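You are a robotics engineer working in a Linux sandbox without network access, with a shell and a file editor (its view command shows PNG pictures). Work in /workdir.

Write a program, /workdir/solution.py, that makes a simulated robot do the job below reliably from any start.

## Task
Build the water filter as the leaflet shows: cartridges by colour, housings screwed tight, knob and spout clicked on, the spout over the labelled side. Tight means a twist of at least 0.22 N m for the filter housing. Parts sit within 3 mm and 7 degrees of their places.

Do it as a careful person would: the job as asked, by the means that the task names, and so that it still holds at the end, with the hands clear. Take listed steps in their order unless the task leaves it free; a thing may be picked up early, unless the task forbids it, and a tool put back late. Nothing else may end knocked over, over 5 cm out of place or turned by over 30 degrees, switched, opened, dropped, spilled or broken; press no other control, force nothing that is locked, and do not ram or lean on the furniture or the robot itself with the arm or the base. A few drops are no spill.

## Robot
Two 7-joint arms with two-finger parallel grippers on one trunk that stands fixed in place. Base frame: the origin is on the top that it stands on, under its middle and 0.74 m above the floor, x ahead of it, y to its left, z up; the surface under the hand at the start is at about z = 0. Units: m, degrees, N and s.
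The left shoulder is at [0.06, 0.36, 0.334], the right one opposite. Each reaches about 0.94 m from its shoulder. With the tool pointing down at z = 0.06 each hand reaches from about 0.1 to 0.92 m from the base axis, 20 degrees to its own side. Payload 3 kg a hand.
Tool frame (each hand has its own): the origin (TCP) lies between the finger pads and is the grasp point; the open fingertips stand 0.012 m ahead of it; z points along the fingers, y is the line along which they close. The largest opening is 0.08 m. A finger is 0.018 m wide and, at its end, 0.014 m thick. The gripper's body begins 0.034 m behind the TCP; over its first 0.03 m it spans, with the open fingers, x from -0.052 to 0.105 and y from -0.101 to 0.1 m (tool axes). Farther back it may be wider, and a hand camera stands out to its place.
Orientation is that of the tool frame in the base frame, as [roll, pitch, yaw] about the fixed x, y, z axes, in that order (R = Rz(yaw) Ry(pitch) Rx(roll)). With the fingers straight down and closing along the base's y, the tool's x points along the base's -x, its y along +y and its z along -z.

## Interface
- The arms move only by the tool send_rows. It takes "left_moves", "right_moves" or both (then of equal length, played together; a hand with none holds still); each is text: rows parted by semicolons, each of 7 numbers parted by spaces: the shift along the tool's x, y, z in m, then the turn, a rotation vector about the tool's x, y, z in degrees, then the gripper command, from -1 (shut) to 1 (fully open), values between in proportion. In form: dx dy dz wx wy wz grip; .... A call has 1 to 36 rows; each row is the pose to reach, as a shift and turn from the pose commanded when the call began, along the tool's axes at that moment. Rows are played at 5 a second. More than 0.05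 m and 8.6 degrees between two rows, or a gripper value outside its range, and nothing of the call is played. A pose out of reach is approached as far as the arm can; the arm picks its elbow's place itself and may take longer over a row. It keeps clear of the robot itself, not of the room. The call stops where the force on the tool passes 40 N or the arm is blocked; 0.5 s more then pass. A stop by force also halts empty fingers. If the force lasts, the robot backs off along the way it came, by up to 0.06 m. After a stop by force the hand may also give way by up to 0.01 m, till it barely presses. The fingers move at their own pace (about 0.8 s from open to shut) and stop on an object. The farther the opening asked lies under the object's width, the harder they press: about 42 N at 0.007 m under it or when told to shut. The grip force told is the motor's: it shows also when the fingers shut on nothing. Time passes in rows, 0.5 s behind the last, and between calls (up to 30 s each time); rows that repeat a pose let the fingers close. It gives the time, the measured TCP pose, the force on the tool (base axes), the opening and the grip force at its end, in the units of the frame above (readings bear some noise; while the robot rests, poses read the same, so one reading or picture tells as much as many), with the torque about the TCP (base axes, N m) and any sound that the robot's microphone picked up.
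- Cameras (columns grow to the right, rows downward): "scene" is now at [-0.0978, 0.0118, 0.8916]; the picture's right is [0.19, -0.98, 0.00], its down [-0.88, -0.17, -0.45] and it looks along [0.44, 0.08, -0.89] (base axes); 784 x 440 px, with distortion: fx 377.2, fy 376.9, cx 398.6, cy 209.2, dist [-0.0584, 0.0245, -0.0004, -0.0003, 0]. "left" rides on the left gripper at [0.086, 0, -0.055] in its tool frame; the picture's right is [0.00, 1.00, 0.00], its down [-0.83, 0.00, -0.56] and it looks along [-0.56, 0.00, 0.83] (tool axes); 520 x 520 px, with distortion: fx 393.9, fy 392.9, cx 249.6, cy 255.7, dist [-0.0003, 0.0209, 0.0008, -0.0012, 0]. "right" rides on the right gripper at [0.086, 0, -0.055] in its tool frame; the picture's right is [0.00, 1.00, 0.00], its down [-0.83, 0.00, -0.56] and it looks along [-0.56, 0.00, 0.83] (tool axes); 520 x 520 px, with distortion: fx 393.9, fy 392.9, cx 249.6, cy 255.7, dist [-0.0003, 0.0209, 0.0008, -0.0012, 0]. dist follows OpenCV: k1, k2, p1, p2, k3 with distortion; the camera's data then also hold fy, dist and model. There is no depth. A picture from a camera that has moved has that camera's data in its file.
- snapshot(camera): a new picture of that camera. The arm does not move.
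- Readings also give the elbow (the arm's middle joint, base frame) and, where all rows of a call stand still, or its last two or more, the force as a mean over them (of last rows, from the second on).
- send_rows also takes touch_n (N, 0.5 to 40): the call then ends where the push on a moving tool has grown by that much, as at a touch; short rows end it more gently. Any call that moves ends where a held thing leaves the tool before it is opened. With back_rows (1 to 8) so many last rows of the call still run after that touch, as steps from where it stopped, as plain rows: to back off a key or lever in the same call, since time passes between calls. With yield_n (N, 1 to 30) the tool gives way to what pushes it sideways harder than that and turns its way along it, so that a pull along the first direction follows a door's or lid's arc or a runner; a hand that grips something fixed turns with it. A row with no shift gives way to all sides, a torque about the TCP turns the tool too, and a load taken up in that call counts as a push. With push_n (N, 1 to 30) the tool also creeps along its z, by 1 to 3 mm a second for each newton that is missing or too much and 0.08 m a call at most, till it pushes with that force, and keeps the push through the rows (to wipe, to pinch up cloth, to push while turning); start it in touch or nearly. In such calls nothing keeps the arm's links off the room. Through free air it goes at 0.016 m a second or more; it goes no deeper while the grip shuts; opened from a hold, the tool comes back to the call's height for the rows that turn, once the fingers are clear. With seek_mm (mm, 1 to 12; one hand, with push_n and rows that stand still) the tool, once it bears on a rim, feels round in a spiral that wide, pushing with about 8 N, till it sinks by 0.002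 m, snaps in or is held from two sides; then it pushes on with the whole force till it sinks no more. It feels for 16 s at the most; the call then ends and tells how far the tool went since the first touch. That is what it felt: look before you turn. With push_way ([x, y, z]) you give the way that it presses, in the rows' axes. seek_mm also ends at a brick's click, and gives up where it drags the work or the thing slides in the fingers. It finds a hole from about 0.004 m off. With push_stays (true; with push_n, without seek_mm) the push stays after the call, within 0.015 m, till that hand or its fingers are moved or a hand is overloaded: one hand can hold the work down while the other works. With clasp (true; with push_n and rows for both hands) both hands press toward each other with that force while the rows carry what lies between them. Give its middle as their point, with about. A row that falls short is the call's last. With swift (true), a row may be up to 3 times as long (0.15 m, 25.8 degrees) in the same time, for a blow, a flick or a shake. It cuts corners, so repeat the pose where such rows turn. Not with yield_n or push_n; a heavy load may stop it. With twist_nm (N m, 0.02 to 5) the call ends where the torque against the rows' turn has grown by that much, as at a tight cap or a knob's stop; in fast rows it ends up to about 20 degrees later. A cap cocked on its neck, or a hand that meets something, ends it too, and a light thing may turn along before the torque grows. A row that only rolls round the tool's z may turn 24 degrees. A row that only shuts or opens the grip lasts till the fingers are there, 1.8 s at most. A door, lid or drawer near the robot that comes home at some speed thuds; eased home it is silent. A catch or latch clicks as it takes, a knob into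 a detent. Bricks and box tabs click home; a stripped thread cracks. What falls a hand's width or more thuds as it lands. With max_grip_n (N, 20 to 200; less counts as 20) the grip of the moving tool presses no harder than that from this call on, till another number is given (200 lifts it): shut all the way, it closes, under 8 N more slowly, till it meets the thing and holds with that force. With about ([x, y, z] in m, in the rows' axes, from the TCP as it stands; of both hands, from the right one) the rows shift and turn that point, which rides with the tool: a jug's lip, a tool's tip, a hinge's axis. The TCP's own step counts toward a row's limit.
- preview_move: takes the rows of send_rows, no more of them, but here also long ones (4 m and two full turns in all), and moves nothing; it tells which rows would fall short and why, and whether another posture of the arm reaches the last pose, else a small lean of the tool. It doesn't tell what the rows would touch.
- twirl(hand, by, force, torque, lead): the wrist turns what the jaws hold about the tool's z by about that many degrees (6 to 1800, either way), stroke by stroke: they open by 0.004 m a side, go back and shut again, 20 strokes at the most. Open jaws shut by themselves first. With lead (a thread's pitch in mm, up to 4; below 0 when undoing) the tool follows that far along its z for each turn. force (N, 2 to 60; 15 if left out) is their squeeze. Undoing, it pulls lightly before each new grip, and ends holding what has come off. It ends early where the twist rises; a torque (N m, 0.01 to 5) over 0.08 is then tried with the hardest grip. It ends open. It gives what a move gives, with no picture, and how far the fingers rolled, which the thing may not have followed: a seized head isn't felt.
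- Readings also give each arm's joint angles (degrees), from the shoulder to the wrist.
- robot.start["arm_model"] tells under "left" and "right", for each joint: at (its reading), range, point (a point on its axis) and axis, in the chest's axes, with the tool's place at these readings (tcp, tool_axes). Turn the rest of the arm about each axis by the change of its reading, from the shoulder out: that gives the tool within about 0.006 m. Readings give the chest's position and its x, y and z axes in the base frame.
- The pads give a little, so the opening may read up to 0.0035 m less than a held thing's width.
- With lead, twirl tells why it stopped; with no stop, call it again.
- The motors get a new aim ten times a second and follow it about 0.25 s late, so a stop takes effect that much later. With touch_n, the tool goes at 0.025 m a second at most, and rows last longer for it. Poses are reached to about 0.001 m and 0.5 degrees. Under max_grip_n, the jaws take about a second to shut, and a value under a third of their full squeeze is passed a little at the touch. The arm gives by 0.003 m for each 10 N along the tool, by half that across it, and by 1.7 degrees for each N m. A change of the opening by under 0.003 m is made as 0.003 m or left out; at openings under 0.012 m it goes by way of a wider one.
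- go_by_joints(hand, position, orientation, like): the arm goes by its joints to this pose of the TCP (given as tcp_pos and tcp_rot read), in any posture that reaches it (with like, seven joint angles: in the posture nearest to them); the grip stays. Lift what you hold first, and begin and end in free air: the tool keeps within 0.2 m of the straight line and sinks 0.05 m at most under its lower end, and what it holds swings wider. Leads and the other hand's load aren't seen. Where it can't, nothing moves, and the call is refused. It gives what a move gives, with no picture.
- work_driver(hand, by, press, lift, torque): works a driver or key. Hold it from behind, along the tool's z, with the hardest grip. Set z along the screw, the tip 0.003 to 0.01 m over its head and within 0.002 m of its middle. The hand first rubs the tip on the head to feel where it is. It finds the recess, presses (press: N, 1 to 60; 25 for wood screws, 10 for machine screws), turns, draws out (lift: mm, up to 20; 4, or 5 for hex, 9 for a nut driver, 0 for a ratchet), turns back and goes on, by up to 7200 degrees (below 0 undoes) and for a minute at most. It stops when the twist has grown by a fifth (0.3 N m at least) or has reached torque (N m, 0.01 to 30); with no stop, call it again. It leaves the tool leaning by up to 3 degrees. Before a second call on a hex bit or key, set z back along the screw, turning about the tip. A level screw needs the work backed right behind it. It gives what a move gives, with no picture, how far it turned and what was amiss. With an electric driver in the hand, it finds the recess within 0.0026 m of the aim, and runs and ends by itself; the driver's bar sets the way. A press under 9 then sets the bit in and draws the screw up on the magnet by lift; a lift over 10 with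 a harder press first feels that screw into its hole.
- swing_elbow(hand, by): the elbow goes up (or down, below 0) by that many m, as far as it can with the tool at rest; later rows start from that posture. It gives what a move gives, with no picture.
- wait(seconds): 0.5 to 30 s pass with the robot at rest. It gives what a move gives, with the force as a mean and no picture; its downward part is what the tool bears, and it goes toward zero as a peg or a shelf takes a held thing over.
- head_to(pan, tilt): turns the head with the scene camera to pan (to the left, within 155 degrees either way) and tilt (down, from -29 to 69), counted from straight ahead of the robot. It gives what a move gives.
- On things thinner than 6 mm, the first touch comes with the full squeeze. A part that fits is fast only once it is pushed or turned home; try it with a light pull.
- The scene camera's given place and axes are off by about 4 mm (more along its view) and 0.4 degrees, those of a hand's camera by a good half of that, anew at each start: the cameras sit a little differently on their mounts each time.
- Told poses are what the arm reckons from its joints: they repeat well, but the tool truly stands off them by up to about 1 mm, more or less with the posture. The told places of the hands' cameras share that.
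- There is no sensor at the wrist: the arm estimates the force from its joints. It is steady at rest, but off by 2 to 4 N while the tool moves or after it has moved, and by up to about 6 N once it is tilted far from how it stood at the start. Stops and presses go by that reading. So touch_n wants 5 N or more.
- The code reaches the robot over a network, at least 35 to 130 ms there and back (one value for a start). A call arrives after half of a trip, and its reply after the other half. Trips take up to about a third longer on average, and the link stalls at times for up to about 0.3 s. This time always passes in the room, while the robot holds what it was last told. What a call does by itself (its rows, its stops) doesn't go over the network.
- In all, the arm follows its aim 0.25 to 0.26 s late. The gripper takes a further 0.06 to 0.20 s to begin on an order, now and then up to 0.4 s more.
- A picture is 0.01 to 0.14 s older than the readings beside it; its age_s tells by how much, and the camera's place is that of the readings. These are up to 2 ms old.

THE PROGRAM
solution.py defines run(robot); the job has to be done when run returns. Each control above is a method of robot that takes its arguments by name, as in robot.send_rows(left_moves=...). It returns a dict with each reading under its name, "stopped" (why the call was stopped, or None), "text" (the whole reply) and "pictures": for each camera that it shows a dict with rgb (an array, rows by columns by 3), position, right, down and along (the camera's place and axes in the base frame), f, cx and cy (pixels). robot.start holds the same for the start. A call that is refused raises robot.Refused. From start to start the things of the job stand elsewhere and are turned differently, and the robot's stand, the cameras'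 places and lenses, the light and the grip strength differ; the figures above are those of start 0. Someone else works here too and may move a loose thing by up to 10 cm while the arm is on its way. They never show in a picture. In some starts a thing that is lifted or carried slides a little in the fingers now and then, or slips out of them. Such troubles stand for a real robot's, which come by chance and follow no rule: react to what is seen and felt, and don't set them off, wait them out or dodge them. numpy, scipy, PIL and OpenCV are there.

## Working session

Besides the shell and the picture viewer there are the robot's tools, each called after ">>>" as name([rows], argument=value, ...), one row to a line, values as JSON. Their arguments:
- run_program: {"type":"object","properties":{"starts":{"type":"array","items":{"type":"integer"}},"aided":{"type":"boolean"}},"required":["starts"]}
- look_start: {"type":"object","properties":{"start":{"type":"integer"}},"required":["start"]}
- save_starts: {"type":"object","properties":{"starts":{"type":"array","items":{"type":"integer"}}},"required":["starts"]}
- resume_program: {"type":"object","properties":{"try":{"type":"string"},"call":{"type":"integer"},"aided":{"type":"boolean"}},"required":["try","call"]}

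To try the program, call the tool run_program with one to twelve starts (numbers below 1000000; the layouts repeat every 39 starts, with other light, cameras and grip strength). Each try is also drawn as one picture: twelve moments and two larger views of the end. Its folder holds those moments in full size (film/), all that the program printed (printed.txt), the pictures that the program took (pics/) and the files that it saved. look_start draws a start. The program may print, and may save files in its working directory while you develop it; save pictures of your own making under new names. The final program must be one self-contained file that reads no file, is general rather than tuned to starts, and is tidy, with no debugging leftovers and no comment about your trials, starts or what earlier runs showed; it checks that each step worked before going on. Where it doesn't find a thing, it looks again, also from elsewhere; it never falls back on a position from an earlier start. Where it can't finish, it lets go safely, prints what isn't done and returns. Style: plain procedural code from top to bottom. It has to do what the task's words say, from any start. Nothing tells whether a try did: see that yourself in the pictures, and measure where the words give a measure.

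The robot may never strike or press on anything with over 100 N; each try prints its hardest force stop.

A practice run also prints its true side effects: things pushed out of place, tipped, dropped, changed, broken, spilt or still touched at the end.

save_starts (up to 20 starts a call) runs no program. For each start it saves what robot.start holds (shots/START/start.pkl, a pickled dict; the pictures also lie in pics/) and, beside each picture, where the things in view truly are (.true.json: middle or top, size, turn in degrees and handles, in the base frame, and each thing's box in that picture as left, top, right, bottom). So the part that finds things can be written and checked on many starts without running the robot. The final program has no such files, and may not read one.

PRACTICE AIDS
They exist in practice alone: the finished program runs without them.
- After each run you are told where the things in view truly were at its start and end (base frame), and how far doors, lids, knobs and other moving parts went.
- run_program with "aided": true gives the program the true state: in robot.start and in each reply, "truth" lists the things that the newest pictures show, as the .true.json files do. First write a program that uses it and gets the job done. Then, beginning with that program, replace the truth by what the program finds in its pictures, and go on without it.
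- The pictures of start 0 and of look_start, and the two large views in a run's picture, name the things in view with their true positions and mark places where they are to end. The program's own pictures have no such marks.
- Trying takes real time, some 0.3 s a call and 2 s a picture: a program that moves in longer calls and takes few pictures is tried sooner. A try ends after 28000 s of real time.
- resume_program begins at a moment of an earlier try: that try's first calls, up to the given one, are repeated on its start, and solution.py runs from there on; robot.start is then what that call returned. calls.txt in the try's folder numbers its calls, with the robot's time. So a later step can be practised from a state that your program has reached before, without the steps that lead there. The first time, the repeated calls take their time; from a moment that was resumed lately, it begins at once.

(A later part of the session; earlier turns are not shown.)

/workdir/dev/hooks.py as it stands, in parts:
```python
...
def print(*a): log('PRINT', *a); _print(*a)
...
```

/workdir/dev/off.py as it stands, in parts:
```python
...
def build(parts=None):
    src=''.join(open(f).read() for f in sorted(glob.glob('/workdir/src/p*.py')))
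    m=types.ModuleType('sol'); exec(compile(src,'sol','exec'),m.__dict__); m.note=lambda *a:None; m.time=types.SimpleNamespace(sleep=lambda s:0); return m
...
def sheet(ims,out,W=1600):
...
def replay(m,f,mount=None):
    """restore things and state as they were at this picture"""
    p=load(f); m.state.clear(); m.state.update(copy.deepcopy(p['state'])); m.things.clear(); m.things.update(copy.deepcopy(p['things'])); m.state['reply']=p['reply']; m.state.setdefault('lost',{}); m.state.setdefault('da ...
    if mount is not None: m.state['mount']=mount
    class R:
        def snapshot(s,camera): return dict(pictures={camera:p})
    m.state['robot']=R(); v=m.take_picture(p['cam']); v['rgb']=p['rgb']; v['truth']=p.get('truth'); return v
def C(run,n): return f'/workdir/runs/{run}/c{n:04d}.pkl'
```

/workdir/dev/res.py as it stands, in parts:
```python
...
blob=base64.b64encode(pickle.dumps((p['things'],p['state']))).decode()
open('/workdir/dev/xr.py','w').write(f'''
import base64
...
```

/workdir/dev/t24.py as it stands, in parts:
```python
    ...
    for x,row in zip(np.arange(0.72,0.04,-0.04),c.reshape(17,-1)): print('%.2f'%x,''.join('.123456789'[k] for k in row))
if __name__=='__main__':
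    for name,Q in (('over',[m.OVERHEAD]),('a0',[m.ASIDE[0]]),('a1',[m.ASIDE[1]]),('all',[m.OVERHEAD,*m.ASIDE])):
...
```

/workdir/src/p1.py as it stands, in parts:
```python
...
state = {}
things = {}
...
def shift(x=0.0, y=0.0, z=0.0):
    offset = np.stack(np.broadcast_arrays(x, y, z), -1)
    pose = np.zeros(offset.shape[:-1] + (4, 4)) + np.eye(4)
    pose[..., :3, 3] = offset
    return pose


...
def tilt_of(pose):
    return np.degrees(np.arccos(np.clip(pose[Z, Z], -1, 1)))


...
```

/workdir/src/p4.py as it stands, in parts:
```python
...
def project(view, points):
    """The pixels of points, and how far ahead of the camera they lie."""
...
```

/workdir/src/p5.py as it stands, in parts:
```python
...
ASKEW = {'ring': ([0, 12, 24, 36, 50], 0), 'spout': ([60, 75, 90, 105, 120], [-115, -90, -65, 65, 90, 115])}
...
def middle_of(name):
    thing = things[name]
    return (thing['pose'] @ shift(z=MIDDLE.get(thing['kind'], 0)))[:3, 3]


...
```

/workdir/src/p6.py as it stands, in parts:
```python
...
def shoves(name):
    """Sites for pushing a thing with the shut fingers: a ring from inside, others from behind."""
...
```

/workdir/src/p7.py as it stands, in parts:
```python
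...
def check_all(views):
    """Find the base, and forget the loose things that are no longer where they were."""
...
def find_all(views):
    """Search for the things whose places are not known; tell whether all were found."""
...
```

>>> run_program(starts=[240,241,242,243,244,245,246,247,248,249,250,251], aided=true)

```text
start 240: the program ran to its end; ended at 1287 s after 705 calls; force stops 0; side effects: none; picture: runs/047_start240/film.png
truly, at the start (base frame, m): filter base middle [0.228, -0.005, 0.032], turned -124.0 degrees; sealing ring middle [0.504, 0.129, 0.023], turned -100.0 degrees; sediment cartridge middle [0.355, 0.24, 0.056], turned -30.0 degrees; sealing ring middle [0.489, 0.043, 0.023], turned -100.0 degrees; carbon cartridge middle [0.297, 0.388, 0.056], turned 161.0 degrees; sealing ring middle [0.473, -0.043, 0.023], turned -100.0 degrees; mineral cartridge middle [0.217, 0.246, 0.056], turned -34.0 degrees; filter housing middle [0.286, -0.261, 0.028], turned 41.0 degrees; filter housing middle [0.249, -0.426, 0.028], turned -9.0 degrees; filter housing middle [0.434, -0.25, 0.028], turned -180.0 degrees; valve knob middle [0.297, 0.308, 0.01], turned 104.0 degrees; filter spout middle [0.465, -0.141, 0.095], turned -10.0 degrees; filter leaflet middle [0.665, -0.155, 0.133], turned -90.0 degrees; ribbed parts board middle [0.485, 0.02, 0.016], turned -100.0 degrees
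truly, at the end (base frame, m): filter base middle [0.227, -0.006, 0.032], turned -124.0 degrees; sealing ring middle [0.207, -0.035, 0.039], turned -153.0 degrees; sediment cartridge middle [0.302, 0.106, 0.093], turned -19.0 degrees; sealing ring middle [0.254, 0.036, 0.04], turned -106.0 degrees; carbon cartridge middle [0.255, 0.035, 0.093], turned 8.0 degrees; sealing ring middle [0.303, 0.106, 0.04], turned -67.0 degrees; mineral cartridge middle [0.207, -0.034, 0.093], turned -84.0 degrees; filter housing middle [0.255, 0.036, 0.107], turned -144.0 degrees; filter housing middle [0.302, 0.106, 0.107], turned -72.0 degrees; filter housing middle [0.207, -0.035, 0.107], turned 94.0 degrees; valve knob middle [0.141, -0.132, 0.055], turned 38.0 degrees; filter spout middle [0.14, -0.074, 0.124], turned -124.0 degrees
The housing 3 is tight: it bore 0.66 N m after 1087 degrees.
The housing 2 is tight: it bore 0.61 N m after 1088 degrees.
Trouble: the housing 1 is not where it was
Trouble: the housing 1 left the fingers
Trouble: the housing 1 left the fingers
The housing 1 is tight: it bore 0.80 N m after 1090 degrees.
The filter is built.
calls 705 time 1286.8 cpu 254

start 241: the program ran to its end; ended at 1127 s after 645 calls; force stops 0; side effects: none; picture: runs/047_start241/film.png
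truly, at the start (base frame, m): filter base middle [0.208, 0.05, 0.032], turned -102.0 degrees; sealing ring middle [0.371, 0.185, 0.023], turned -94.0 degrees; sediment cartridge middle [0.251, 0.381, 0.056], turned -48.0 degrees; sealing ring middle [0.365, 0.098, 0.023], turned -94.0 degrees; carbon cartridge middle [0.335, 0.323, 0.056], turned -98.0 degrees; sealing ring middle [0.358, 0.012, 0.023], turned -94.0 degrees; mineral cartridge middle [0.227, 0.29, 0.056], turned -83.0 degrees; filter housing middle [0.205, -0.266, 0.028], turned -107.0 degrees; filter housing middle [0.31, -0.31, 0.028], turned 90.0 degrees; filter housing middle [0.552, -0.24, 0.028], turned -53.0 degrees; valve knob middle [0.399, 0.296, 0.01], turned -176.0 degrees; filter spout middle [0.36, -0.087, 0.095], turned -4.0 degrees; filter leaflet middle [0.574, 0.148, 0.133], turned -77.0 degrees; ribbed parts board middle [0.363, 0.075, 0.016], turned -94.0 degrees
truly, at the end (base frame, m): filter base middle [0.207, 0.05, 0.032], turned -102.0 degrees; sealing ring middle [0.218, 0.098, 0.039], turned -59.0 degrees; sediment cartridge middle [0.236, 0.182, 0.093], turned -75.0 degrees; sealing ring middle [0.236, 0.181, 0.039], turned -78.0 degrees; carbon cartridge middle [0.218, 0.099, 0.093], turned -50.0 degrees; sealing ring middle [0.201, 0.015, 0.04], turned -111.0 degrees; mineral cartridge middle [0.2, 0.016, 0.093], turned -95.0 degrees; filter housing middle [0.218, 0.099, 0.107], turned -171.0 degrees; filter housing middle [0.2, 0.015, 0.107], turned -114.0 degrees; filter housing middle [0.235, 0.182, 0.107], turned -16.0 degrees; valve knob middle [0.176, -0.099, 0.055], turned 102.0 degrees; filter spout middle [0.153, -0.045, 0.124], turned -103.0 degrees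; lid middle [0.69, -0.69, 0.283], turned -90.0 degrees
Trouble: the housing 3 left the fingers
The housing 3 is tight: it bore 0.76 N m after 1088 degrees.
The housing 1 is tight: it bore 0.64 N m after 1089 degrees.
The housing 2 is tight: it bore 0.67 N m after 1088 degrees.
Trouble: the knob is not where it was
The filter is built.
calls 645 time 1127.4 cpu 207

start 242: the program ran to its end; ended at 737 s after 469 calls; force stops 0; side effects: none; picture: runs/047_start242/film.png
truly, at the start (base frame, m): filter base middle [0.251, 0.091, 0.032], turned 49.0 degrees; sealing ring middle [0.481, 0.206, 0.023], turned -92.0 degrees; sediment cartridge middle [0.362, 0.308, 0.056], turned 48.0 degrees; sealing ring middle [0.478, 0.119, 0.023], turned -92.0 degrees; carbon cartridge middle [0.474, 0.51, 0.056], turned 154.0 degrees; sealing ring middle [0.474, 0.032, 0.023], turned -92.0 degrees; mineral cartridge middle [0.255, 0.35, 0.056], turned -122.0 degrees; filter housing middle [0.356, -0.208, 0.028], turned -106.0 degrees; filter housing middle [0.122, -0.178, 0.028], turned -29.0 degrees; filter housing middle [0.494, -0.194, 0.028], turned -172.0 degrees; valve knob middle [0.433, 0.334, 0.01], turned -6.0 degrees; filter spout middle [0.481, -0.066, 0.095], turned -2.0 degrees; filter leaflet middle [0.661, 0.078, 0.133], turned -89.0 degrees; ribbed parts board middle [0.477, 0.096, 0.016], turned -92.0 degrees
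truly, at the end (base frame, m): filter base middle [0.25, 0.09, 0.032], turned 49.0 degrees; sealing ring middle [0.217, 0.052, 0.039], turned -57.0 degrees; sediment cartridge middle [0.161, -0.012, 0.093], turned 68.0 degrees; carbon cartridge middle [0.217, 0.052, 0.093], turned 84.0 degrees; sealing ring middle [0.162, -0.011, 0.039], turned -109.0 degrees; mineral cartridge middle [0.273, 0.117, 0.093], turned -88.0 degrees; filter housing middle [0.273, 0.117, 0.107], turned -123.0 degrees; filter housing middle [0.162, -0.012, 0.107], turned -120.0 degrees; filter housing middle [0.217, 0.052, 0.107], turned -124.0 degrees; valve knob middle [0.349, 0.206, 0.055], turned -60.0 degrees; filter spout middle [0.343, 0.148, 0.124], turned 49.0 degrees; lid middle [0.69, -0.69, 0.283], turned -90.0 degrees
The housing 3 is tight: it bore 0.44 N m after 1088 degrees.
The housing 1 is tight: it bore 0.83 N m after 1089 degrees.
The housing 2 is tight: it bore 0.54 N m after 1089 degrees.
The filter is built.
calls 469 time 737.4 cpu 62

start 243: the program ran to its end; ended at 1037 s after 583 calls; force stops 0; side effects: none; picture: runs/047_start243/film.png
truly, at the start (base frame, m): filter base middle [0.228, 0.069, 0.032], turned 119.0 degrees; sealing ring middle [0.446, 0.213, 0.023], turned -90.0 degrees; sediment cartridge middle [0.369, 0.341, 0.056], turned -161.0 degrees; sealing ring middle [0.447, 0.126, 0.023], turned -90.0 degrees; carbon cartridge middle [0.398, 0.518, 0.056], turned 6.0 degrees; sealing ring middle [0.447, 0.039, 0.023], turned -90.0 degrees; mineral cartridge middle [0.3, 0.342, 0.056], turned 158.0 degrees; filter housing middle [0.265, -0.179, 0.028], turned 38.0 degrees; filter housing middle [0.265, -0.297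, 0.028], turned 77.0 degrees; filter housing middle [0.474, -0.268, 0.028], turned 67.0 degrees; valve knob middle [0.475, 0.294, 0.01], turned 148.0 degrees; filter spout middle [0.457, -0.059, 0.095], turned 0.0 degrees; filter leaflet middle [0.645, 0.066, 0.133], turned -86.0 degrees; ribbed parts board middle [0.447, 0.103, 0.016], turned -90.0 degrees
truly, at the end (base frame, m): filter base middle [0.227, 0.07, 0.032], turned 119.0 degrees; sealing ring middle [0.292, -0.048, 0.039], turned -164.0 degrees; sediment cartridge middle [0.292, -0.049, 0.093], turned 78.0 degrees; sealing ring middle [0.21, 0.1, 0.039], turned -165.0 degrees; carbon cartridge middle [0.251, 0.025, 0.093], turned -11.0 degrees; sealing ring middle [0.25, 0.025, 0.04], turned -89.0 degrees; mineral cartridge middle [0.211, 0.1, 0.093], turned 87.0 degrees; filter housing middle [0.251, 0.026, 0.107], turned 20.0 degrees; filter housing middle [0.21, 0.1, 0.107], turned -90.0 degrees; filter housing middle [0.291, -0.049, 0.107], turned -71.0 degrees; valve knob middle [0.154, 0.203, 0.055], turned 179.0 degrees; filter spout middle [0.206, 0.178, 0.124], turned 118.0 degrees; lid middle [0.69, -0.69, 0.283], turned -90.0 degrees
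Trouble: the housing 1 left the fingers
The housing 1 is tight: it bore 0.84 N m after 1089 degrees.
The housing 3 is tight: it bore 0.33 N m after 1088 degrees.
Trouble: the housing 2 left the fingers
The housing 2 is tight: it bore 0.75 N m after 1087 degrees.
The filter is built.
calls 583 time 1037.0 cpu 162

start 244: the program ran to its end; ended at 852 s after 493 calls; force stops 0; side effects: none; picture: runs/047_start244/film.png
truly, at the start (base frame, m): filter base middle [0.322, -0.083, 0.032], turned -91.0 degrees; sealing ring middle [0.46, 0.045, 0.023], turned -90.0 degrees; sediment cartridge middle [0.475, 0.163, 0.056], turned 162.0 degrees; sealing ring middle [0.46, -0.042, 0.023], turned -90.0 degrees; carbon cartridge middle [0.507, 0.233, 0.056], turned 102.0 degrees; sealing ring middle [0.46, -0.129, 0.023], turned -90.0 degrees; mineral cartridge middle [0.308, 0.164, 0.056], turned -161.0 degrees; filter housing middle [0.365, -0.328, 0.028], turned 134.0 degrees; filter housing middle [0.422, -0.468, 0.028], turned 39.0 degrees; filter housing middle [0.492, -0.326, 0.028], turned 148.0 degrees; valve knob middle [0.371, 0.13, 0.01], turned -81.0 degrees; filter spout middle [0.47, -0.227, 0.095], turned 0.0 degrees; filter leaflet middle [0.664, -0.085, 0.133], turned -90.0 degrees; ribbed parts board middle [0.46, -0.065, 0.016], turned -90.0 degrees
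truly, at the end (base frame, m): filter base middle [0.32, -0.084, 0.032], turned -91.0 degrees; sealing ring middle [0.322, -0.033, 0.04], turned -75.0 degrees; sediment cartridge middle [0.324, 0.05, 0.093], turned 145.0 degrees; sealing ring middle [0.323, 0.051, 0.04], turned -61.0 degrees; carbon cartridge middle [0.322, -0.035, 0.093], turned 86.0 degrees; sealing ring middle [0.32, -0.118, 0.04], turned -92.0 degrees; mineral cartridge middle [0.319, -0.118, 0.093], turned -133.0 degrees; filter housing middle [0.324, 0.051, 0.107], turned 124.0 degrees; filter housing middle [0.321, -0.034, 0.107], turned -98.0 degrees; filter housing middle [0.319, -0.119, 0.107], turned 11.0 degrees; valve knob middle [0.316, -0.236, 0.055], turned -143.0 degrees; filter spout middle [0.284, -0.188, 0.124], turned -91.0 degrees
The housing 1 is tight: it bore 0.61 N m after 1088 degrees.
The housing 3 is tight: it bore 0.41 N m after 1088 degrees.
Trouble: the housing 2 is not where it was
The housing 2 is tight: it bore 0.64 N m after 1089 degrees.
The filter is built.
calls 493 time 852.2 cpu 92

start 245: the program ran to its end; ended at 870 s after 525 calls; force stops 0; side effects: none; picture: runs/047_start245/film.png
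truly, at the start (base frame, m): filter base middle [0.231, -0.028, 0.032], turned 91.0 degrees; sealing ring middle [0.411, 0.098, 0.023], turned -105.0 degrees; sediment cartridge middle [0.212, 0.336, 0.056], turned -166.0 degrees; sealing ring middle [0.389, 0.014, 0.023], turned -105.0 degrees; carbon cartridge middle [0.424, 0.42, 0.056], turned 111.0 degrees; sealing ring middle [0.367, -0.07, 0.023], turned -105.0 degrees; mineral cartridge middle [0.255, 0.235, 0.056], turned 143.0 degrees; filter housing middle [0.261, -0.246, 0.028], turned -97.0 degrees; filter housing middle [0.358, -0.407, 0.028], turned -119.0 degrees; filter housing middle [0.399, -0.268, 0.028], turned 83.0 degrees; valve knob middle [0.372, 0.206, 0.01], turned -48.0 degrees; filter spout middle [0.352, -0.168, 0.095], turned -15.0 degrees; filter leaflet middle [0.61, -0.003, 0.133], turned -92.0 degrees; ribbed parts board middle [0.384, -0.008, 0.016], turned -105.0 degrees
truly, at the end (base frame, m): filter base middle [0.23, -0.028, 0.032], turned 91.0 degrees; sealing ring middle [0.231, -0.078, 0.039], turned -162.0 degrees; sediment cartridge middle [0.232, -0.164, 0.093], turned -105.0 degrees; sealing ring middle [0.233, -0.163, 0.04], turned -151.0 degrees; carbon cartridge middle [0.23, -0.079, 0.093], turned 37.0 degrees; sealing ring middle [0.228, 0.006, 0.039], turned -119.0 degrees; mineral cartridge middle [0.229, 0.007, 0.093], turned 100.0 degrees; filter housing middle [0.229, 0.007, 0.107], turned -44.0 degrees; filter housing middle [0.232, -0.163, 0.107], turned -156.0 degrees; filter housing middle [0.231, -0.078, 0.107], turned -49.0 degrees; valve knob middle [0.227, 0.124, 0.055], turned -47.0 degrees; filter spout middle [0.261, 0.077, 0.124], turned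 90.0 degrees
The housing 1 is tight: it bore 0.57 N m after 1088 degrees.
The housing 2 is tight: it bore 0.58 N m after 1089 degrees.
The housing 3 is tight: it bore 0.82 N m after 1091 degrees.
The filter is built.
calls 525 time 869.9 cpu 91

start 246: the program ran to its end; ended at 814 s after 492 calls; force stops 0; side effects: none; picture: runs/047_start246/film.png
truly, at the start (base frame, m): filter base middle [0.285, -0.037, 0.032], turned -90.0 degrees; sealing ring middle [0.411, 0.068, 0.023], turned -88.0 degrees; sediment cartridge middle [0.22, 0.259, 0.056], turned -175.0 degrees; sealing ring middle [0.414, -0.019, 0.023], turned -88.0 degrees; carbon cartridge middle [0.378, 0.304, 0.056], turned 134.0 degrees; sealing ring middle [0.417, -0.106, 0.023], turned -88.0 degrees; mineral cartridge middle [0.169, 0.184, 0.056], turned 100.0 degrees; filter housing middle [0.352, -0.338, 0.028], turned 177.0 degrees; filter housing middle [0.293, -0.487, 0.028], turned 154.0 degrees; filter housing middle [0.568, -0.336, 0.028], turned 60.0 degrees; valve knob middle [0.329, 0.214, 0.01], turned -84.0 degrees; filter spout middle [0.431, -0.203, 0.095], turned 2.0 degrees; filter leaflet middle [0.626, 0.079, 0.133], turned -81.0 degrees; ribbed parts board middle [0.415, -0.042, 0.016], turned -88.0 degrees
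truly, at the end (base frame, m): filter base middle [0.285, -0.036, 0.032], turned -90.0 degrees; sealing ring middle [0.283, 0.099, 0.039], turned -113.0 degrees; sediment cartridge middle [0.283, 0.099, 0.093], turned 170.0 degrees; sealing ring middle [0.284, 0.015, 0.04], turned -87.0 degrees; carbon cartridge middle [0.285, 0.015, 0.093], turned 105.0 degrees; sealing ring middle [0.284, -0.071, 0.04], turned -117.0 degrees; mineral cartridge middle [0.286, -0.071, 0.093], turned 85.0 degrees; filter housing middle [0.284, 0.014, 0.107], turned 87.0 degrees; filter housing middle [0.285, -0.071, 0.107], turned 82.0 degrees; filter housing middle [0.284, 0.099, 0.107], turned -9.0 degrees; valve knob middle [0.285, -0.188, 0.055], turned 112.0 degrees; filter spout middle [0.252, -0.141, 0.124], turned -90.0 degrees
The housing 3 is tight: it bore 0.72 N m after 1090 degrees.
The housing 1 is tight: it bore 0.63 N m after 1089 degrees.
Trouble: the housing 2 is not where it was
The housing 2 is tight: it bore 0.53 N m after 1089 degrees.
The filter is built.
calls 492 time 813.5 cpu 88

start 247: the program ran to its end; ended at 401 s after 190 calls; force stops 0; side effects: none; picture: runs/047_start247/film.png
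truly, at the start (base frame, m): filter base middle [0.193, 0.046, 0.032], turned -106.0 degrees; sealing ring middle [0.428, 0.187, 0.023], turned -87.0 degrees; sediment cartridge middle [0.3, 0.308, 0.056], turned 86.0 degrees; sealing ring middle [0.432, 0.1, 0.023], turned -87.0 degrees; carbon cartridge middle [0.273, 0.458, 0.056], turned 1.0 degrees; sealing ring middle [0.436, 0.013, 0.023], turned -87.0 degrees; mineral cartridge middle [0.344, 0.195, 0.056], turned -32.0 degrees; filter housing middle [0.184, -0.229, 0.028], turned 140.0 degrees; filter housing middle [0.293, -0.255, 0.028], turned 80.0 degrees; filter housing middle [0.42, -0.242, 0.028], turned -41.0 degrees; valve knob middle [0.538, 0.23, 0.01], turned 76.0 degrees; filter spout middle [0.451, -0.084, 0.095], turned 3.0 degrees; filter leaflet middle [0.615, -0.046, 0.133], turned -90.0 degrees; ribbed parts board middle [0.433, 0.077, 0.016], turned -87.0 degrees
truly, at the end (base frame, m): filter base middle [0.193, 0.046, 0.032], turned -106.0 degrees; sealing ring middle [0.229, 0.175, 0.04], turned -77.0 degrees; sediment cartridge middle [0.3, 0.308, 0.056], turned 86.0 degrees; sealing ring middle [0.207, 0.094, 0.04], turned -45.0 degrees; carbon cartridge middle [0.273, 0.458, 0.056], turned 1.0 degrees; sealing ring middle [0.155, 0.098, 0.028], turned 74.0 degrees; mineral cartridge middle [0.344, 0.195, 0.056], turned -32.0 degrees; filter housing middle [0.184, -0.229, 0.028], turned 140.0 degrees; filter housing middle [0.293, -0.255, 0.028], turned 80.0 degrees; filter housing middle [0.42, -0.242, 0.028], turned -41.0 degrees; valve knob middle [0.538, 0.23, 0.01], turned 76.0 degrees; filter spout middle [0.451, -0.084, 0.095], turned 3.0 degrees; lid middle [0.64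, -0.74, 0.283], turned -90.0 degrees
Trouble: the ring 3 left the fingers
Trouble: no hand can take the part
Trouble: no hand can take the part
Trouble: no hand can take the part
Trouble: no hand can take the part
Trouble: no hand can take the part
Trouble: no hand can take the part
Not done: ring 3, cartridge 1, cartridge 2, cartridge 3, tight housing 1, tight housing 2, tight housing 3, knob, spout
calls 190 time 401.2 cpu 118

start 248: the program ran to its end; ended at 1054 s after 618 calls; force stops 0; side effects: none; picture: runs/047_start248/film.png
truly, at the start (base frame, m): filter base middle [0.246, 0.11, 0.032], turned -46.0 degrees; sealing ring middle [0.491, 0.197, 0.023], turned -91.0 degrees; sediment cartridge middle [0.305, 0.4, 0.056], turned 152.0 degrees; sealing ring middle [0.49, 0.11, 0.023], turned -91.0 degrees; carbon cartridge middle [0.473, 0.444, 0.056], turned -135.0 degrees; sealing ring middle [0.489, 0.023, 0.023], turned -91.0 degrees; mineral cartridge middle [0.23, 0.335, 0.056], turned -47.0 degrees; filter housing middle [0.375, -0.182, 0.028], turned -119.0 degrees; filter housing middle [0.28, -0.349, 0.028], turned 14.0 degrees; filter housing middle [0.519, -0.264, 0.028], turned 70.0 degrees; valve knob middle [0.381, 0.312, 0.01], turned 159.0 degrees; filter spout middle [0.498, -0.075, 0.095], turned -1.0 degrees; filter leaflet middle [0.664, 0.081, 0.133], turned -93.0 degrees; ribbed parts board middle [0.49, 0.087, 0.016], turned -91.0 degrees
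truly, at the end (base frame, m): filter base middle [0.246, 0.11, 0.032], turned -47.0 degrees; sealing ring middle [0.153, 0.208, 0.039], turned -79.0 degrees; sediment cartridge middle [0.154, 0.208, 0.093], turned -32.0 degrees; sealing ring middle [0.211, 0.146, 0.04], turned -78.0 degrees; carbon cartridge middle [0.212, 0.146, 0.093], turned -136.0 degrees; sealing ring middle [0.271, 0.085, 0.04], turned -162.0 degrees; mineral cartridge middle [0.27, 0.085, 0.093], turned -123.0 degrees; filter housing middle [0.211, 0.147, 0.107], turned 91.0 degrees; filter housing middle [0.153, 0.208, 0.107], turned -56.0 degrees; filter housing middle [0.27, 0.085, 0.107], turned -71.0 degrees; valve knob middle [0.35, 0.0, 0.055], turned -146.0 degrees; filter spout middle [0.293, 0.011, 0.124], turned -47.0 degrees; lid middle [0.69, -0.69, 0.283], turned -90.0 degrees
Trouble: the beige cartridge left the fingers
Trouble: the housing 3 is not where it was
The housing 2 is tight: it bore 0.85 N m after 1088 degrees.
The housing 3 is tight: it bore 0.63 N m after 1088 degrees.
The housing 1 is tight: it bore 0.64 N m after 1088 degrees.
The filter is built.
calls 618 time 1054.3 cpu 138

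start 249: the program ran to its end; ended at 1356 s after 714 calls; force stops 0; side effects: none; picture: runs/047_start249/film.png
truly, at the start (base frame, m): filter base middle [0.298, 0.135, 0.032], turned -104.0 degrees; sealing ring middle [0.463, 0.265, 0.023], turned -87.0 degrees; sediment cartridge middle [0.266, 0.423, 0.056], turned -42.0 degrees; sealing ring middle [0.468, 0.178, 0.023], turned -87.0 degrees; carbon cartridge middle [0.251, 0.528, 0.056], turned -105.0 degrees; sealing ring middle [0.473, 0.091, 0.023], turned -87.0 degrees; mineral cartridge middle [0.396, 0.432, 0.056], turned -87.0 degrees; filter housing middle [0.295, -0.111, 0.028], turned -29.0 degrees; filter housing middle [0.204, -0.226, 0.028], turned 34.0 degrees; filter housing middle [0.406, -0.243, 0.028], turned 30.0 degrees; valve knob middle [0.478, 0.438, 0.01], turned 33.0 degrees; filter spout middle [0.488, -0.006, 0.095], turned 3.0 degrees; filter leaflet middle [0.645, 0.191, 0.133], turned -91.0 degrees; ribbed parts board middle [0.469, 0.155, 0.016], turned -87.0 degrees
truly, at the end (base frame, m): filter base middle [0.297, 0.136, 0.032], turned -104.0 degrees; sealing ring middle [0.329, 0.269, 0.039], turned -171.0 degrees; sediment cartridge middle [0.328, 0.268, 0.093], turned -41.0 degrees; carbon cartridge middle [0.309, 0.185, 0.093], turned 152.0 degrees; mineral cartridge middle [0.289, 0.102, 0.093], turned -130.0 degrees; filter housing middle [0.329, 0.268, 0.107], turned 178.0 degrees; filter housing middle [0.309, 0.185, 0.107], turned -117.0 degrees; filter housing middle [0.289, 0.102, 0.107], turned 62.0 degrees; valve knob middle [0.261, -0.011, 0.055], turned -104.0 degrees; filter spout middle [0.568, 0.135, 0.093],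 turned 42.0 degrees; lid middle [0.69, -0.64, 0.283], turned -90.0 degrees
Trouble: the housing 1 left the fingers
Trouble: the housing 3 is not where it was
The housing 3 is tight: it bore 0.76 N m after 1089 degrees.
Trouble: the housing 2 left the fingers
The housing 2 is tight: it bore 0.57 N m after 1087 degrees.
Trouble: the housing 1 left the fingers
The housing 1 is tight: it bore 0.63 N m after 1091 degrees.
Trouble: the spout has turned in the fingers
Trouble: the spout has turned in the fingers
Trouble: the spout does not go into its seat
Trouble: the spout left the fingers
Trouble: the part is not to be seen
Trouble: no hand can take the part
Trouble: the spout is not where it was
Not done: spout
calls 714 time 1356.0 cpu 332

start 250: the program ran to its end; ended at 868 s after 522 calls; force stops 0; side effects: none; picture: runs/047_start250/film.png
truly, at the start (base frame, m): filter base middle [0.263, 0.021, 0.032], turned -84.0 degrees; sealing ring middle [0.457, 0.118, 0.023], turned -90.0 degrees; sediment cartridge middle [0.418, 0.233, 0.056], turned -115.0 degrees; sealing ring middle [0.457, 0.031, 0.023], turned -90.0 degrees; carbon cartridge middle [0.274, 0.439, 0.056], turned -62.0 degrees; sealing ring middle [0.456, -0.056, 0.023], turned -90.0 degrees; mineral cartridge middle [0.295, 0.247, 0.056], turned -77.0 degrees; filter housing middle [0.364, -0.252, 0.028], turned -93.0 degrees; filter housing middle [0.255, -0.284, 0.028], turned -36.0 degrees; filter housing middle [0.471, -0.313, 0.028], turned 45.0 degrees; valve knob middle [0.585, 0.272, 0.01], turned 45.0 degrees; filter spout middle [0.466, -0.154, 0.095], turned 0.0 degrees; filter leaflet middle [0.658, -0.063, 0.133], turned -88.0 degrees; ribbed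 parts board middle [0.457, 0.008, 0.016], turned -90.0 degrees
truly, at the end (base frame, m): filter base middle [0.264, 0.022, 0.032], turned -84.0 degrees; sealing ring middle [0.259, 0.072, 0.04], turned -53.0 degrees; sediment cartridge middle [0.25, 0.157, 0.093], turned -65.0 degrees; sealing ring middle [0.25, 0.155, 0.04], turned -84.0 degrees; carbon cartridge middle [0.259, 0.071, 0.093], turned 154.0 degrees; sealing ring middle [0.267, -0.014, 0.04], turned -83.0 degrees; mineral cartridge middle [0.268, -0.013, 0.093], turned -101.0 degrees; filter housing middle [0.259, 0.072, 0.107], turned -51.0 degrees; filter housing middle [0.267, -0.013, 0.107], turned -26.0 degrees; filter housing middle [0.251, 0.156, 0.107], turned -33.0 degrees; valve knob middle [0.279, -0.13, 0.055], turned -25.0 degrees; filter spout middle [0.241, -0.086, 0.124], turned -85.0 degrees
The housing 1 is tight: it bore 0.63 N m after 1089 degrees.
Trouble: the housing 2 left the fingers
The housing 2 is tight: it bore 0.56 N m after 1088 degrees.
Trouble: the housing 3 is not where it was
The housing 3 is tight: it bore 0.57 N m after 1091 degrees.
The filter is built.
calls 522 time 867.6 cpu 113

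start 251: the program ran to its end; ended at 888 s after 528 calls; force stops 0; side effects: none; picture: runs/047_start251/film.png
truly, at the start (base frame, m): filter base middle [0.172, 0.045, 0.032], turned 106.0 degrees; sealing ring middle [0.371, 0.155, 0.023], turned -79.0 degrees; sediment cartridge middle [0.355, 0.376, 0.056], turned 99.0 degrees; sealing ring middle [0.388, 0.07, 0.023], turned -79.0 degrees; carbon cartridge middle [0.296, 0.288, 0.056], turned 23.0 degrees; sealing ring middle [0.405, -0.015, 0.023], turned -79.0 degrees; mineral cartridge middle [0.416, 0.247, 0.056], turned -21.0 degrees; filter housing middle [0.328, -0.202, 0.028], turned -172.0 degrees; filter housing middle [0.323, -0.342, 0.028], turned -39.0 degrees; filter housing middle [0.545, -0.218, 0.028], turned -36.0 degrees; valve knob middle [0.505, 0.143, 0.01], turned 114.0 degrees; filter spout middle [0.434, -0.109, 0.095], turned 11.0 degrees; filter leaflet middle [0.655, 0.106, 0.133], turned -86.0 degrees; ribbed parts board middle [0.392, 0.048, 0.016], turned -79.0 degrees
truly, at the end (base frame, m): filter base middle [0.171, 0.045, 0.032], turned 106.0 degrees; sealing ring middle [0.184, -0.003, 0.04], turned -158.0 degrees; sediment cartridge middle [0.207, -0.085, 0.093], turned 55.0 degrees; sealing ring middle [0.161, 0.078, 0.04], turned -121.0 degrees; carbon cartridge middle [0.184, -0.003, 0.093], turned -37.0 degrees; sealing ring middle [0.206, -0.084, 0.039], turned -123.0 degrees; mineral cartridge middle [0.161, 0.079, 0.093], turned 25.0 degrees; filter housing middle [0.184, -0.003, 0.107], turned -83.0 degrees; filter housing middle [0.161, 0.079, 0.107], turned 124.0 degrees; filter housing middle [0.207, -0.085, 0.107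], turned 110.0 degrees; valve knob middle [0.13, 0.192, 0.055], turned -108.0 degrees; filter spout middle [0.174, 0.155, 0.124], turned 106.0 degrees
Trouble: the housing 2 is not where it was
The housing 3 is tight: it bore 0.73 N m after 1089 degrees.
Trouble: the housing 2 left the fingers
The housing 1 is tight: it bore 0.67 N m after 1088 degrees.
The housing 2 is tight: it bore 0.48 N m after 1088 degrees.
The filter is built.
calls 528 time 887.8 cpu 124
```

```bash
cd /workdir; grep -n "SITE\|PRINT Tr\| grip \| hold \|touch \|seek \|survey\|>>" runs/047_start247/log.txt | cut -c1-220 | sed -n '15,34p'; echo; grep -n "SITE\|PRINT Tr\| grip \| hold \|touch \|seek \|survey\|>>\|peek\|over " runs/047_start249/log.txt | cut -c1-230 | awk '/spout/{f=1} f' | grep -v "housing\|knob" | head -70
```

```text
80:97 t159 SITE right ring 3 cost 0.33 lean 0    [0.185  0.0118 0.037 ] [ 68. -22.   6. 159.   3.  43. -64.] 0.0 0.0
81:98 t159    >> go_by_joints ['heard: thud', 'stopped (right hand): the held thing left the tool; the commanded pose is now the measured one']
82:98 t162 PRINT Trouble: the ring 3 left the fingers
123:114 t188 survey [] [('ring 3', [0.229, 0.175, 0.038], 6)]
124:114 t188 PRINT Trouble: no hand can take the part
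159:129 t236 survey [] [('ring 3', [0.174, 0.094, 0.0], 0)]
160:129 t236 PRINT Trouble: no hand can take the part
195:144 t273 survey [] [('ring 3', [0.173, 0.091, 0.0], 0)]
196:144 t273 PRINT Trouble: no hand can take the part
231:159 t306 survey [] [('ring 3', [0.173, 0.092, 0.0], 0)]
232:159 t306 PRINT Trouble: no hand can take the part
271:174 t339 survey [] [('ring 3', [0.184, 0.105, 0.031], 9)]
272:174 t339 PRINT Trouble: no hand can take the part
307:189 t391 survey [] [('ring 3', [0.168, 0.072, 0.0], 0)]
308:189 t391 PRINT Trouble: no hand can take the part

498:603 t1104 SITE left spout cost 0.51 lean 0 h0   [0.4866 0.0328 0.0125] [ 40.   0.  -1. 114.  -3.  68. -43.] 0.0 0.0
502:610 t1114 grip left spout z 0.1505 F [-1.5, 0.2, 0.5] M [0.06, -0.35, 0.24] gap 0.0094 35.3
503:613 t1119 SITE left spout cost 0.32 lean 0 h0   [0.2715 0.0356 0.042 ] [  52.  -30.    5.  145.    3.   65. -139.] 0.0 0.0
504:615 t1122 hold spout 0.27 0.30 err[6.2 -1.0 11.4] yaw 166.7/-105.0 tilt 6.4/5 change [-0.6 -0.9  0.   1.8  6.4  0.1]
506:618 t1127 hold spout 0.30 0.20 err[7.6 -0.9 10.2] yaw 166.2/-105.0 tilt 0.3/2 change [ 0.  -0.   0.   0.1 -0.1 -0. ]
507:618 t1127 PRINT Trouble: the spout has turned in the fingers
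511:624 t1136 SITE left spout cost 0.62 lean -6    [0.2713 0.0356 0.042 ] [  50.  -27.    4.  142.    8.   69. -143.] 0.0 0.0
512:627 t1145 hold spout 0.44 0.25 err[8.0 -1.2 10.0] yaw 166.3/-105.0 tilt 0.2/2 change [-0.   0.1  0.  -0.1  0.2 -0. ]
514:630 t1149 hold spout 0.30 0.22 err[7.9 -0.2 9.9] yaw 166.3/-105.0 tilt 0.5/1 change [ 0.  -0.1  0.   0.3 -0.1  0. ]
515:630 t1149 PRINT Trouble: the spout has turned in the fingers
519:636 t1158 SITE left spout cost 0.28 lean -6    [0.4868 0.0274 0.0125] [ 44.  -5.  -7. 122.   4.  57. -52.] 0.0 0.0
520:639 t1169 hold spout 0.31 0.37 err[-1.4 8.0 9.9] yaw -87.0/2.0 tilt 0.9/1 change [-0.1  0.   0.   0.1  0.8 -0. ]
521:643 t1175    >> send_rows ["stopped in row 5 (left hand): the force on the tool changed by as much as was asked; the commanded pose now lies on the row's line, as far along as the tool got"]
522:643 t1176 touch left 29.4 z 0.1799 F [-1.2, 0.0, 1.5] M [0.11, -0.21, 0.29] gap 0.0087 34.7
523:646 t1178    >> send_rows ["stopped in row 3 (left hand): the force on the tool changed by as much as was asked; the commanded pose now lies on the row's line, as far along as the tool got"]
524:646 t1179 touch left 29.3 z 0.1798 F [-0.2, -1.1, 2.5] M [0.23, -0.09, 0.27] gap 0.0087 34.7
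525:649 t1181    >> send_rows ["stopped in row 3 (left hand): the force on the tool changed by as much as was asked; the commanded pose now lies on the row's line, as far along as the tool got"]
526:649 t1182 touch left 29.3 z 0.1798 F [-0.3, -0.1, 2.5] M [0.09, -0.21, 0.17] gap 0.0087 34.9
527:652 t1184    >> send_rows ["stopped in row 8 (left hand): the force on the tool changed by as much as was asked; the commanded pose now lies on the row's line, as far along as the tool got"]
528:652 t1186 touch left 12.3 z 0.1628 F [1.3, 0.5, 0.9] M [0.09, -0.07, 0.28] gap 0.0087 35.4
529:655 t1188    >> send_rows ["stopped in row 3 (left hand): the force on the tool changed by as much as was asked; the commanded pose now lies on the row's line, as far along as the tool got"]
530:655 t1189 touch left 15.4 z 0.1659 F [0.8, 2.6, 1.7] M [-0.03, -0.01, 0.25] gap 0.0085 35.2
531:658 t1191    >> send_rows ["stopped in row 5 (left hand): the force on the tool changed by as much as was asked; the commanded pose now lies on the row's line, as far along as the tool got"]
532:658 t1193 touch left 12.3 z 0.1628 F [0.8, 1.6, 1.5] M [0.02, -0.3, 0.19] gap 0.0085 34.4
533:661 t1195    >> send_rows ["stopped in row 4 (left hand): the force on the tool changed by as much as was asked; the commanded pose now lies on the row's line, as far along as the tool got"]
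534:661 t1196 touch left 12.3 z 0.1628 F [0.2, -0.2, 1.2] M [0.15, -0.19, 0.19] gap 0.0085 35.1
535:661 t1196 PRINT Trouble: the spout does not go into its seat
536:663 t1200    >> go_by_joints ['heard: thud', 'stopped (left hand): the held thing left the tool; the commanded pose is now the measured one']
537:663 t1202 PRINT Trouble: the spout left the fingers
599:679 t1225 survey ['spout'] []
600:679 t1225 PRINT Trouble: the part is not to be seen
665:694 t1272 survey [] [('spout', [0.544, 0.022, 0.01], 92)]
666:694 t1272 PRINT Trouble: no hand can take the part
728:709 t1325 survey [] [('spout', [0.112, -0.065, 0.157], 126)]
729:710 t1348 SITE right spout cost 0.89 lean -115 h256   [ 0.1121 -0.0651  0.1569] [ 96. -38.  -5. 154. -17.  71. -24.] 0.0 0.0
732:712 t1352 PRINT Trouble: the spout is not where it was
```

```bash
cd /workdir && cat > /tmp/v1.py <<'E'
import sys; sys.path.insert(0,'/workdir/dev')
from off import *
import os
def crops(run,ns,key,half=70,sc=3):
    m=build(); ims=[]
    for n in ns:
        if not os.path.exists(C(run,n)): continue
        v=replay(m,C(run,n))
        for t in v['truth'] or []:
            if key(t):
                u=m.project(v,np.array([t['centre']]))[0].astype(int)
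                im=cv2.copyMakeBorder(v['rgb'][:,:,::-1],half,half,half,half,0)[max(u[1],0):u[1]+2*half,max(u[0],0):u[0]+2*half]
                if im.size:
                    im=cv2.resize(im,None,fx=sc,fy=sc,interpolation=cv2.INTER_CUBIC); cv2.putText(im,f"{n} {v['camera']}",(5,20),0,.6,(255,255,255),2); ims.append(im); print(n,t['centre'],t['tilt'],t['yaw'])
    return ims
if __name__=='__main__':
    a=crops('047_start247',range(99,115),lambda t:'ring' in t['name'] and t['centre'][2]<0.035,50,3)
    b=crops('047_start249',range(664,680),lambda t:'spout' in t['name'],130,1.5)
    sheet(a+b,'/tmp/v1.png',W=1600)
E
OMP_NUM_THREADS=1 python3 /tmp/v1.py
```

```text
102 [0.155, 0.098, 0.028] 76 74.0
103 [0.155, 0.098, 0.028] 76 74.0
104 [0.155, 0.098, 0.028] 76 74.0
107 [0.155, 0.098, 0.028] 76 74.0
109 [0.155, 0.098, 0.028] 76 74.0
112 [0.155, 0.098, 0.028] 76 74.0
114 [0.155, 0.098, 0.028] 76 74.0
667 [0.568, 0.135, 0.093] 34 42.0
668 [0.568, 0.135, 0.093] 34 42.0
669 [0.568, 0.135, 0.093] 34 42.0
672 [0.568, 0.135, 0.093] 34 42.0
674 [0.568, 0.135, 0.093] 34 42.0
677 [0.568, 0.135, 0.093] 34 42.0
679 [0.568, 0.135, 0.093] 34 42.0
```

View /tmp/v1.png

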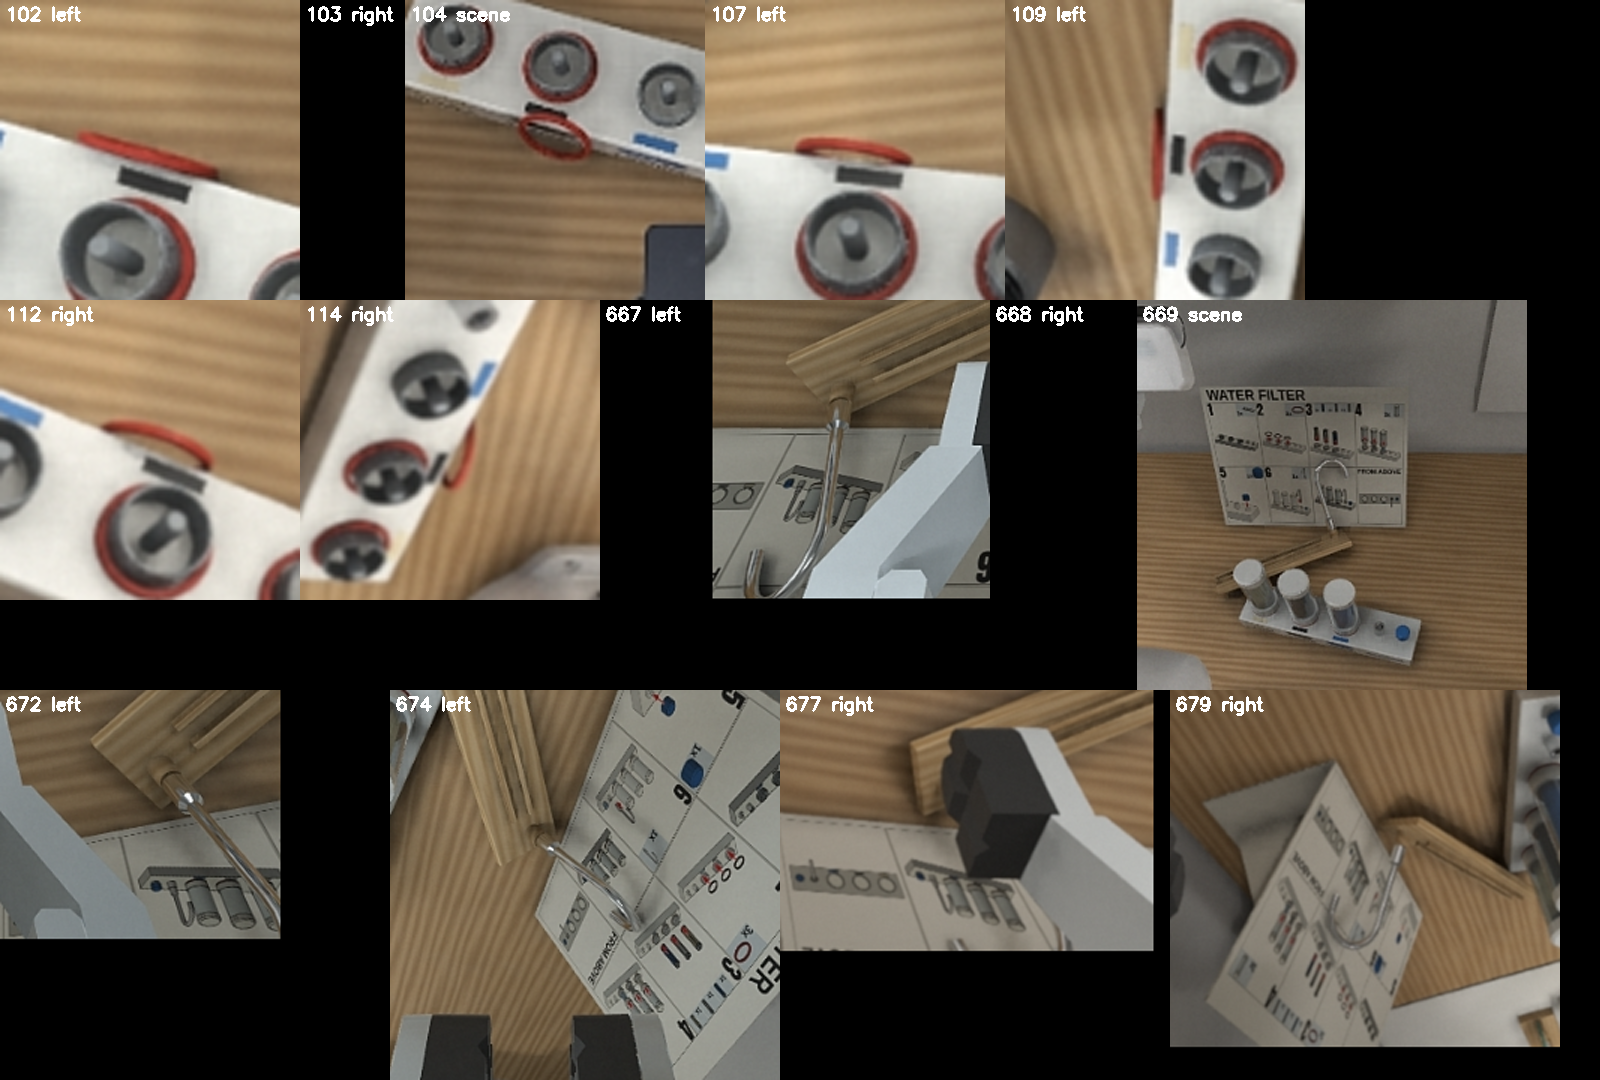

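```bash
cd /workdir && cat > /tmp/r1.py <<'E'
import sys,time; sys.path.insert(0,'/workdir/dev')
from off import *
m=build()
import os
def views(run,a,b): return [replay(m,C(run,n)) for n in range(a,b+1) if os.path.exists(C(run,n))]
for a,b in ((102,114),(117,129),(132,144)):
  for tilts in ([0,12,24,36,50],[0,12,24,36,50,64,78]):
    m.ASKEW['ring']=(tilts,0)
    vs=views('047_start247',a,b); t=time.time()
    def note(w,*a):
        if w=='find': print('   find %.2f'%a[1],end='')
        if w=='fit' and a[0]=='ring 3' and len(a[1])==2: print('\n      ',[('%.2f'%f[2],(f[0]@m.shift(z=.0025))[:3,3].round(3).tolist(),round(m.tilt_of(f[0]))) for f in a[1]],end='')
    m.note=note
    m.check_all(vs); m.find_all(vs); print()
    print(a,len(tilts),m.middle_of('ring 3'),m.tilt_of(m.things['ring 3']['pose']),time.time()-t)
pickle.dump((m.things,{k:v for k,v in m.state.items() if k!='robot'}),open('/tmp/r1.pkl','wb'))
m.things['ring 3']['pose']=m.shift(.3,-.4,0)
print(len(list(m.shoves('ring 3'))))
E
OMP_NUM_THREADS=1 python3 /tmp/r1.py
```

```text
   find 0.78
       [('0.51', [0.173, 0.087, 0.002], 0), ('0.52', [0.173, 0.088, 0.002], 0)]   find 0.96   find 0.96   find 0.95
       [('0.00', [0.167, 0.072, 0.0], 0), ('0.00', [0.167, 0.072, 0.0], 0)]
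       [('0.00', [0.169, 0.082, 0.0], 0), ('0.00', [0.169, 0.082, 0.0], 0)]
       [('0.33', [0.18, 0.096, 0.035], 2), ('0.34', [0.181, 0.091, 0.038], 2)]
102 5 [0.1725 0.0873 0.0025] 0.0 7.8124918937683105
   find 0.78
       [('0.51', [0.173, 0.087, 0.002], 0), ('0.52', [0.173, 0.088, 0.002], 0)]   find 0.95   find 0.96   find 0.95
       [('0.00', [0.171, 0.086, 0.0], 0), ('0.00', [0.171, 0.086, 0.0], 0)]
       [('0.48', [0.165, 0.092, 0.026], 87), ('0.55', [0.163, 0.093, 0.027], 94)]
       [('0.43', [0.164, 0.063, 0.0], 0), ('0.39', [0.164, 0.063, -0.0], 0)]
102 7 [0.1725 0.0873 0.0025] 0.0 6.661500930786133
   find 0.83
       [('0.57', [0.174, 0.094, 0.002], 0), ('0.61', [0.174, 0.093, 0.001], 1)]   find 0.95   find 0.95   find 0.95
       [('0.00', [0.169, 0.079, 0.0], 1), ('0.00', [0.169, 0.079, 0.0], 1)]
       [('0.35', [0.181, 0.098, 0.035], 2), ('0.30', [0.181, 0.099, 0.037], 3)]
       [('0.00', [0.164, 0.065, 0.001], 1), ('0.00', [0.164, 0.065, 0.001], 1)]
117 5 [0.1744 0.0942 0.0025] 0.0 5.970470428466797
   find 0.83
       [('0.57', [0.174, 0.094, 0.002], 0), ('0.61', [0.174, 0.093, 0.001], 1)]   find 0.96   find 0.95   find 0.96
       [('0.00', [0.169, 0.082, 0.0], 0), ('0.00', [0.169, 0.082, 0.0], 0)]
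       [('0.39', [0.19, 0.103, 0.035], 1), ('0.38', [0.184, 0.106, 0.033], 2)]
       [('0.47', [0.169, 0.094, 0.026], 83), ('0.57', [0.161, 0.094, 0.022], 86)]
117 7 [0.1744 0.0942 0.0025] 0.0 5.391706466674805
   find 0.79
       [('0.55', [0.174, 0.092, 0.002], 0), ('0.54', [0.173, 0.092, 0.002], 1)]   find 0.95   find 0.94   find 0.94
       [('0.00', [0.164, 0.064, 0.0], 0), ('0.00', [0.164, 0.064, 0.0], 0)]
       [('0.00', [0.166, 0.074, 0.0], 0), ('0.00', [0.166, 0.074, 0.0], 0)]
       [('0.00', [0.169, 0.082, 0.0], 1), ('0.00', [0.169, 0.082, 0.0], 1)]
132 5 [0.1737 0.0916 0.0025] 0.0 4.473345994949341
   find 0.79
       [('0.55', [0.174, 0.092, 0.002], 0), ('0.54', [0.173, 0.092, 0.002], 1)]   find 0.95   find 0.94   find 0.97
       [('0.00', [0.168, 0.075, 0.0], 0), ('0.00', [0.168, 0.075, 0.0], 0)]
       [('0.00', [0.173, 0.094, 0.0], 1), ('0.00', [0.173, 0.094, 0.0], 1)]
       [('0.44', [0.168, 0.095, 0.026], 85), ('0.57', [0.164, 0.092, 0.023], 93)]
132 7 [0.1737 0.0916 0.0025] 0.0 4.864591836929321
0
```

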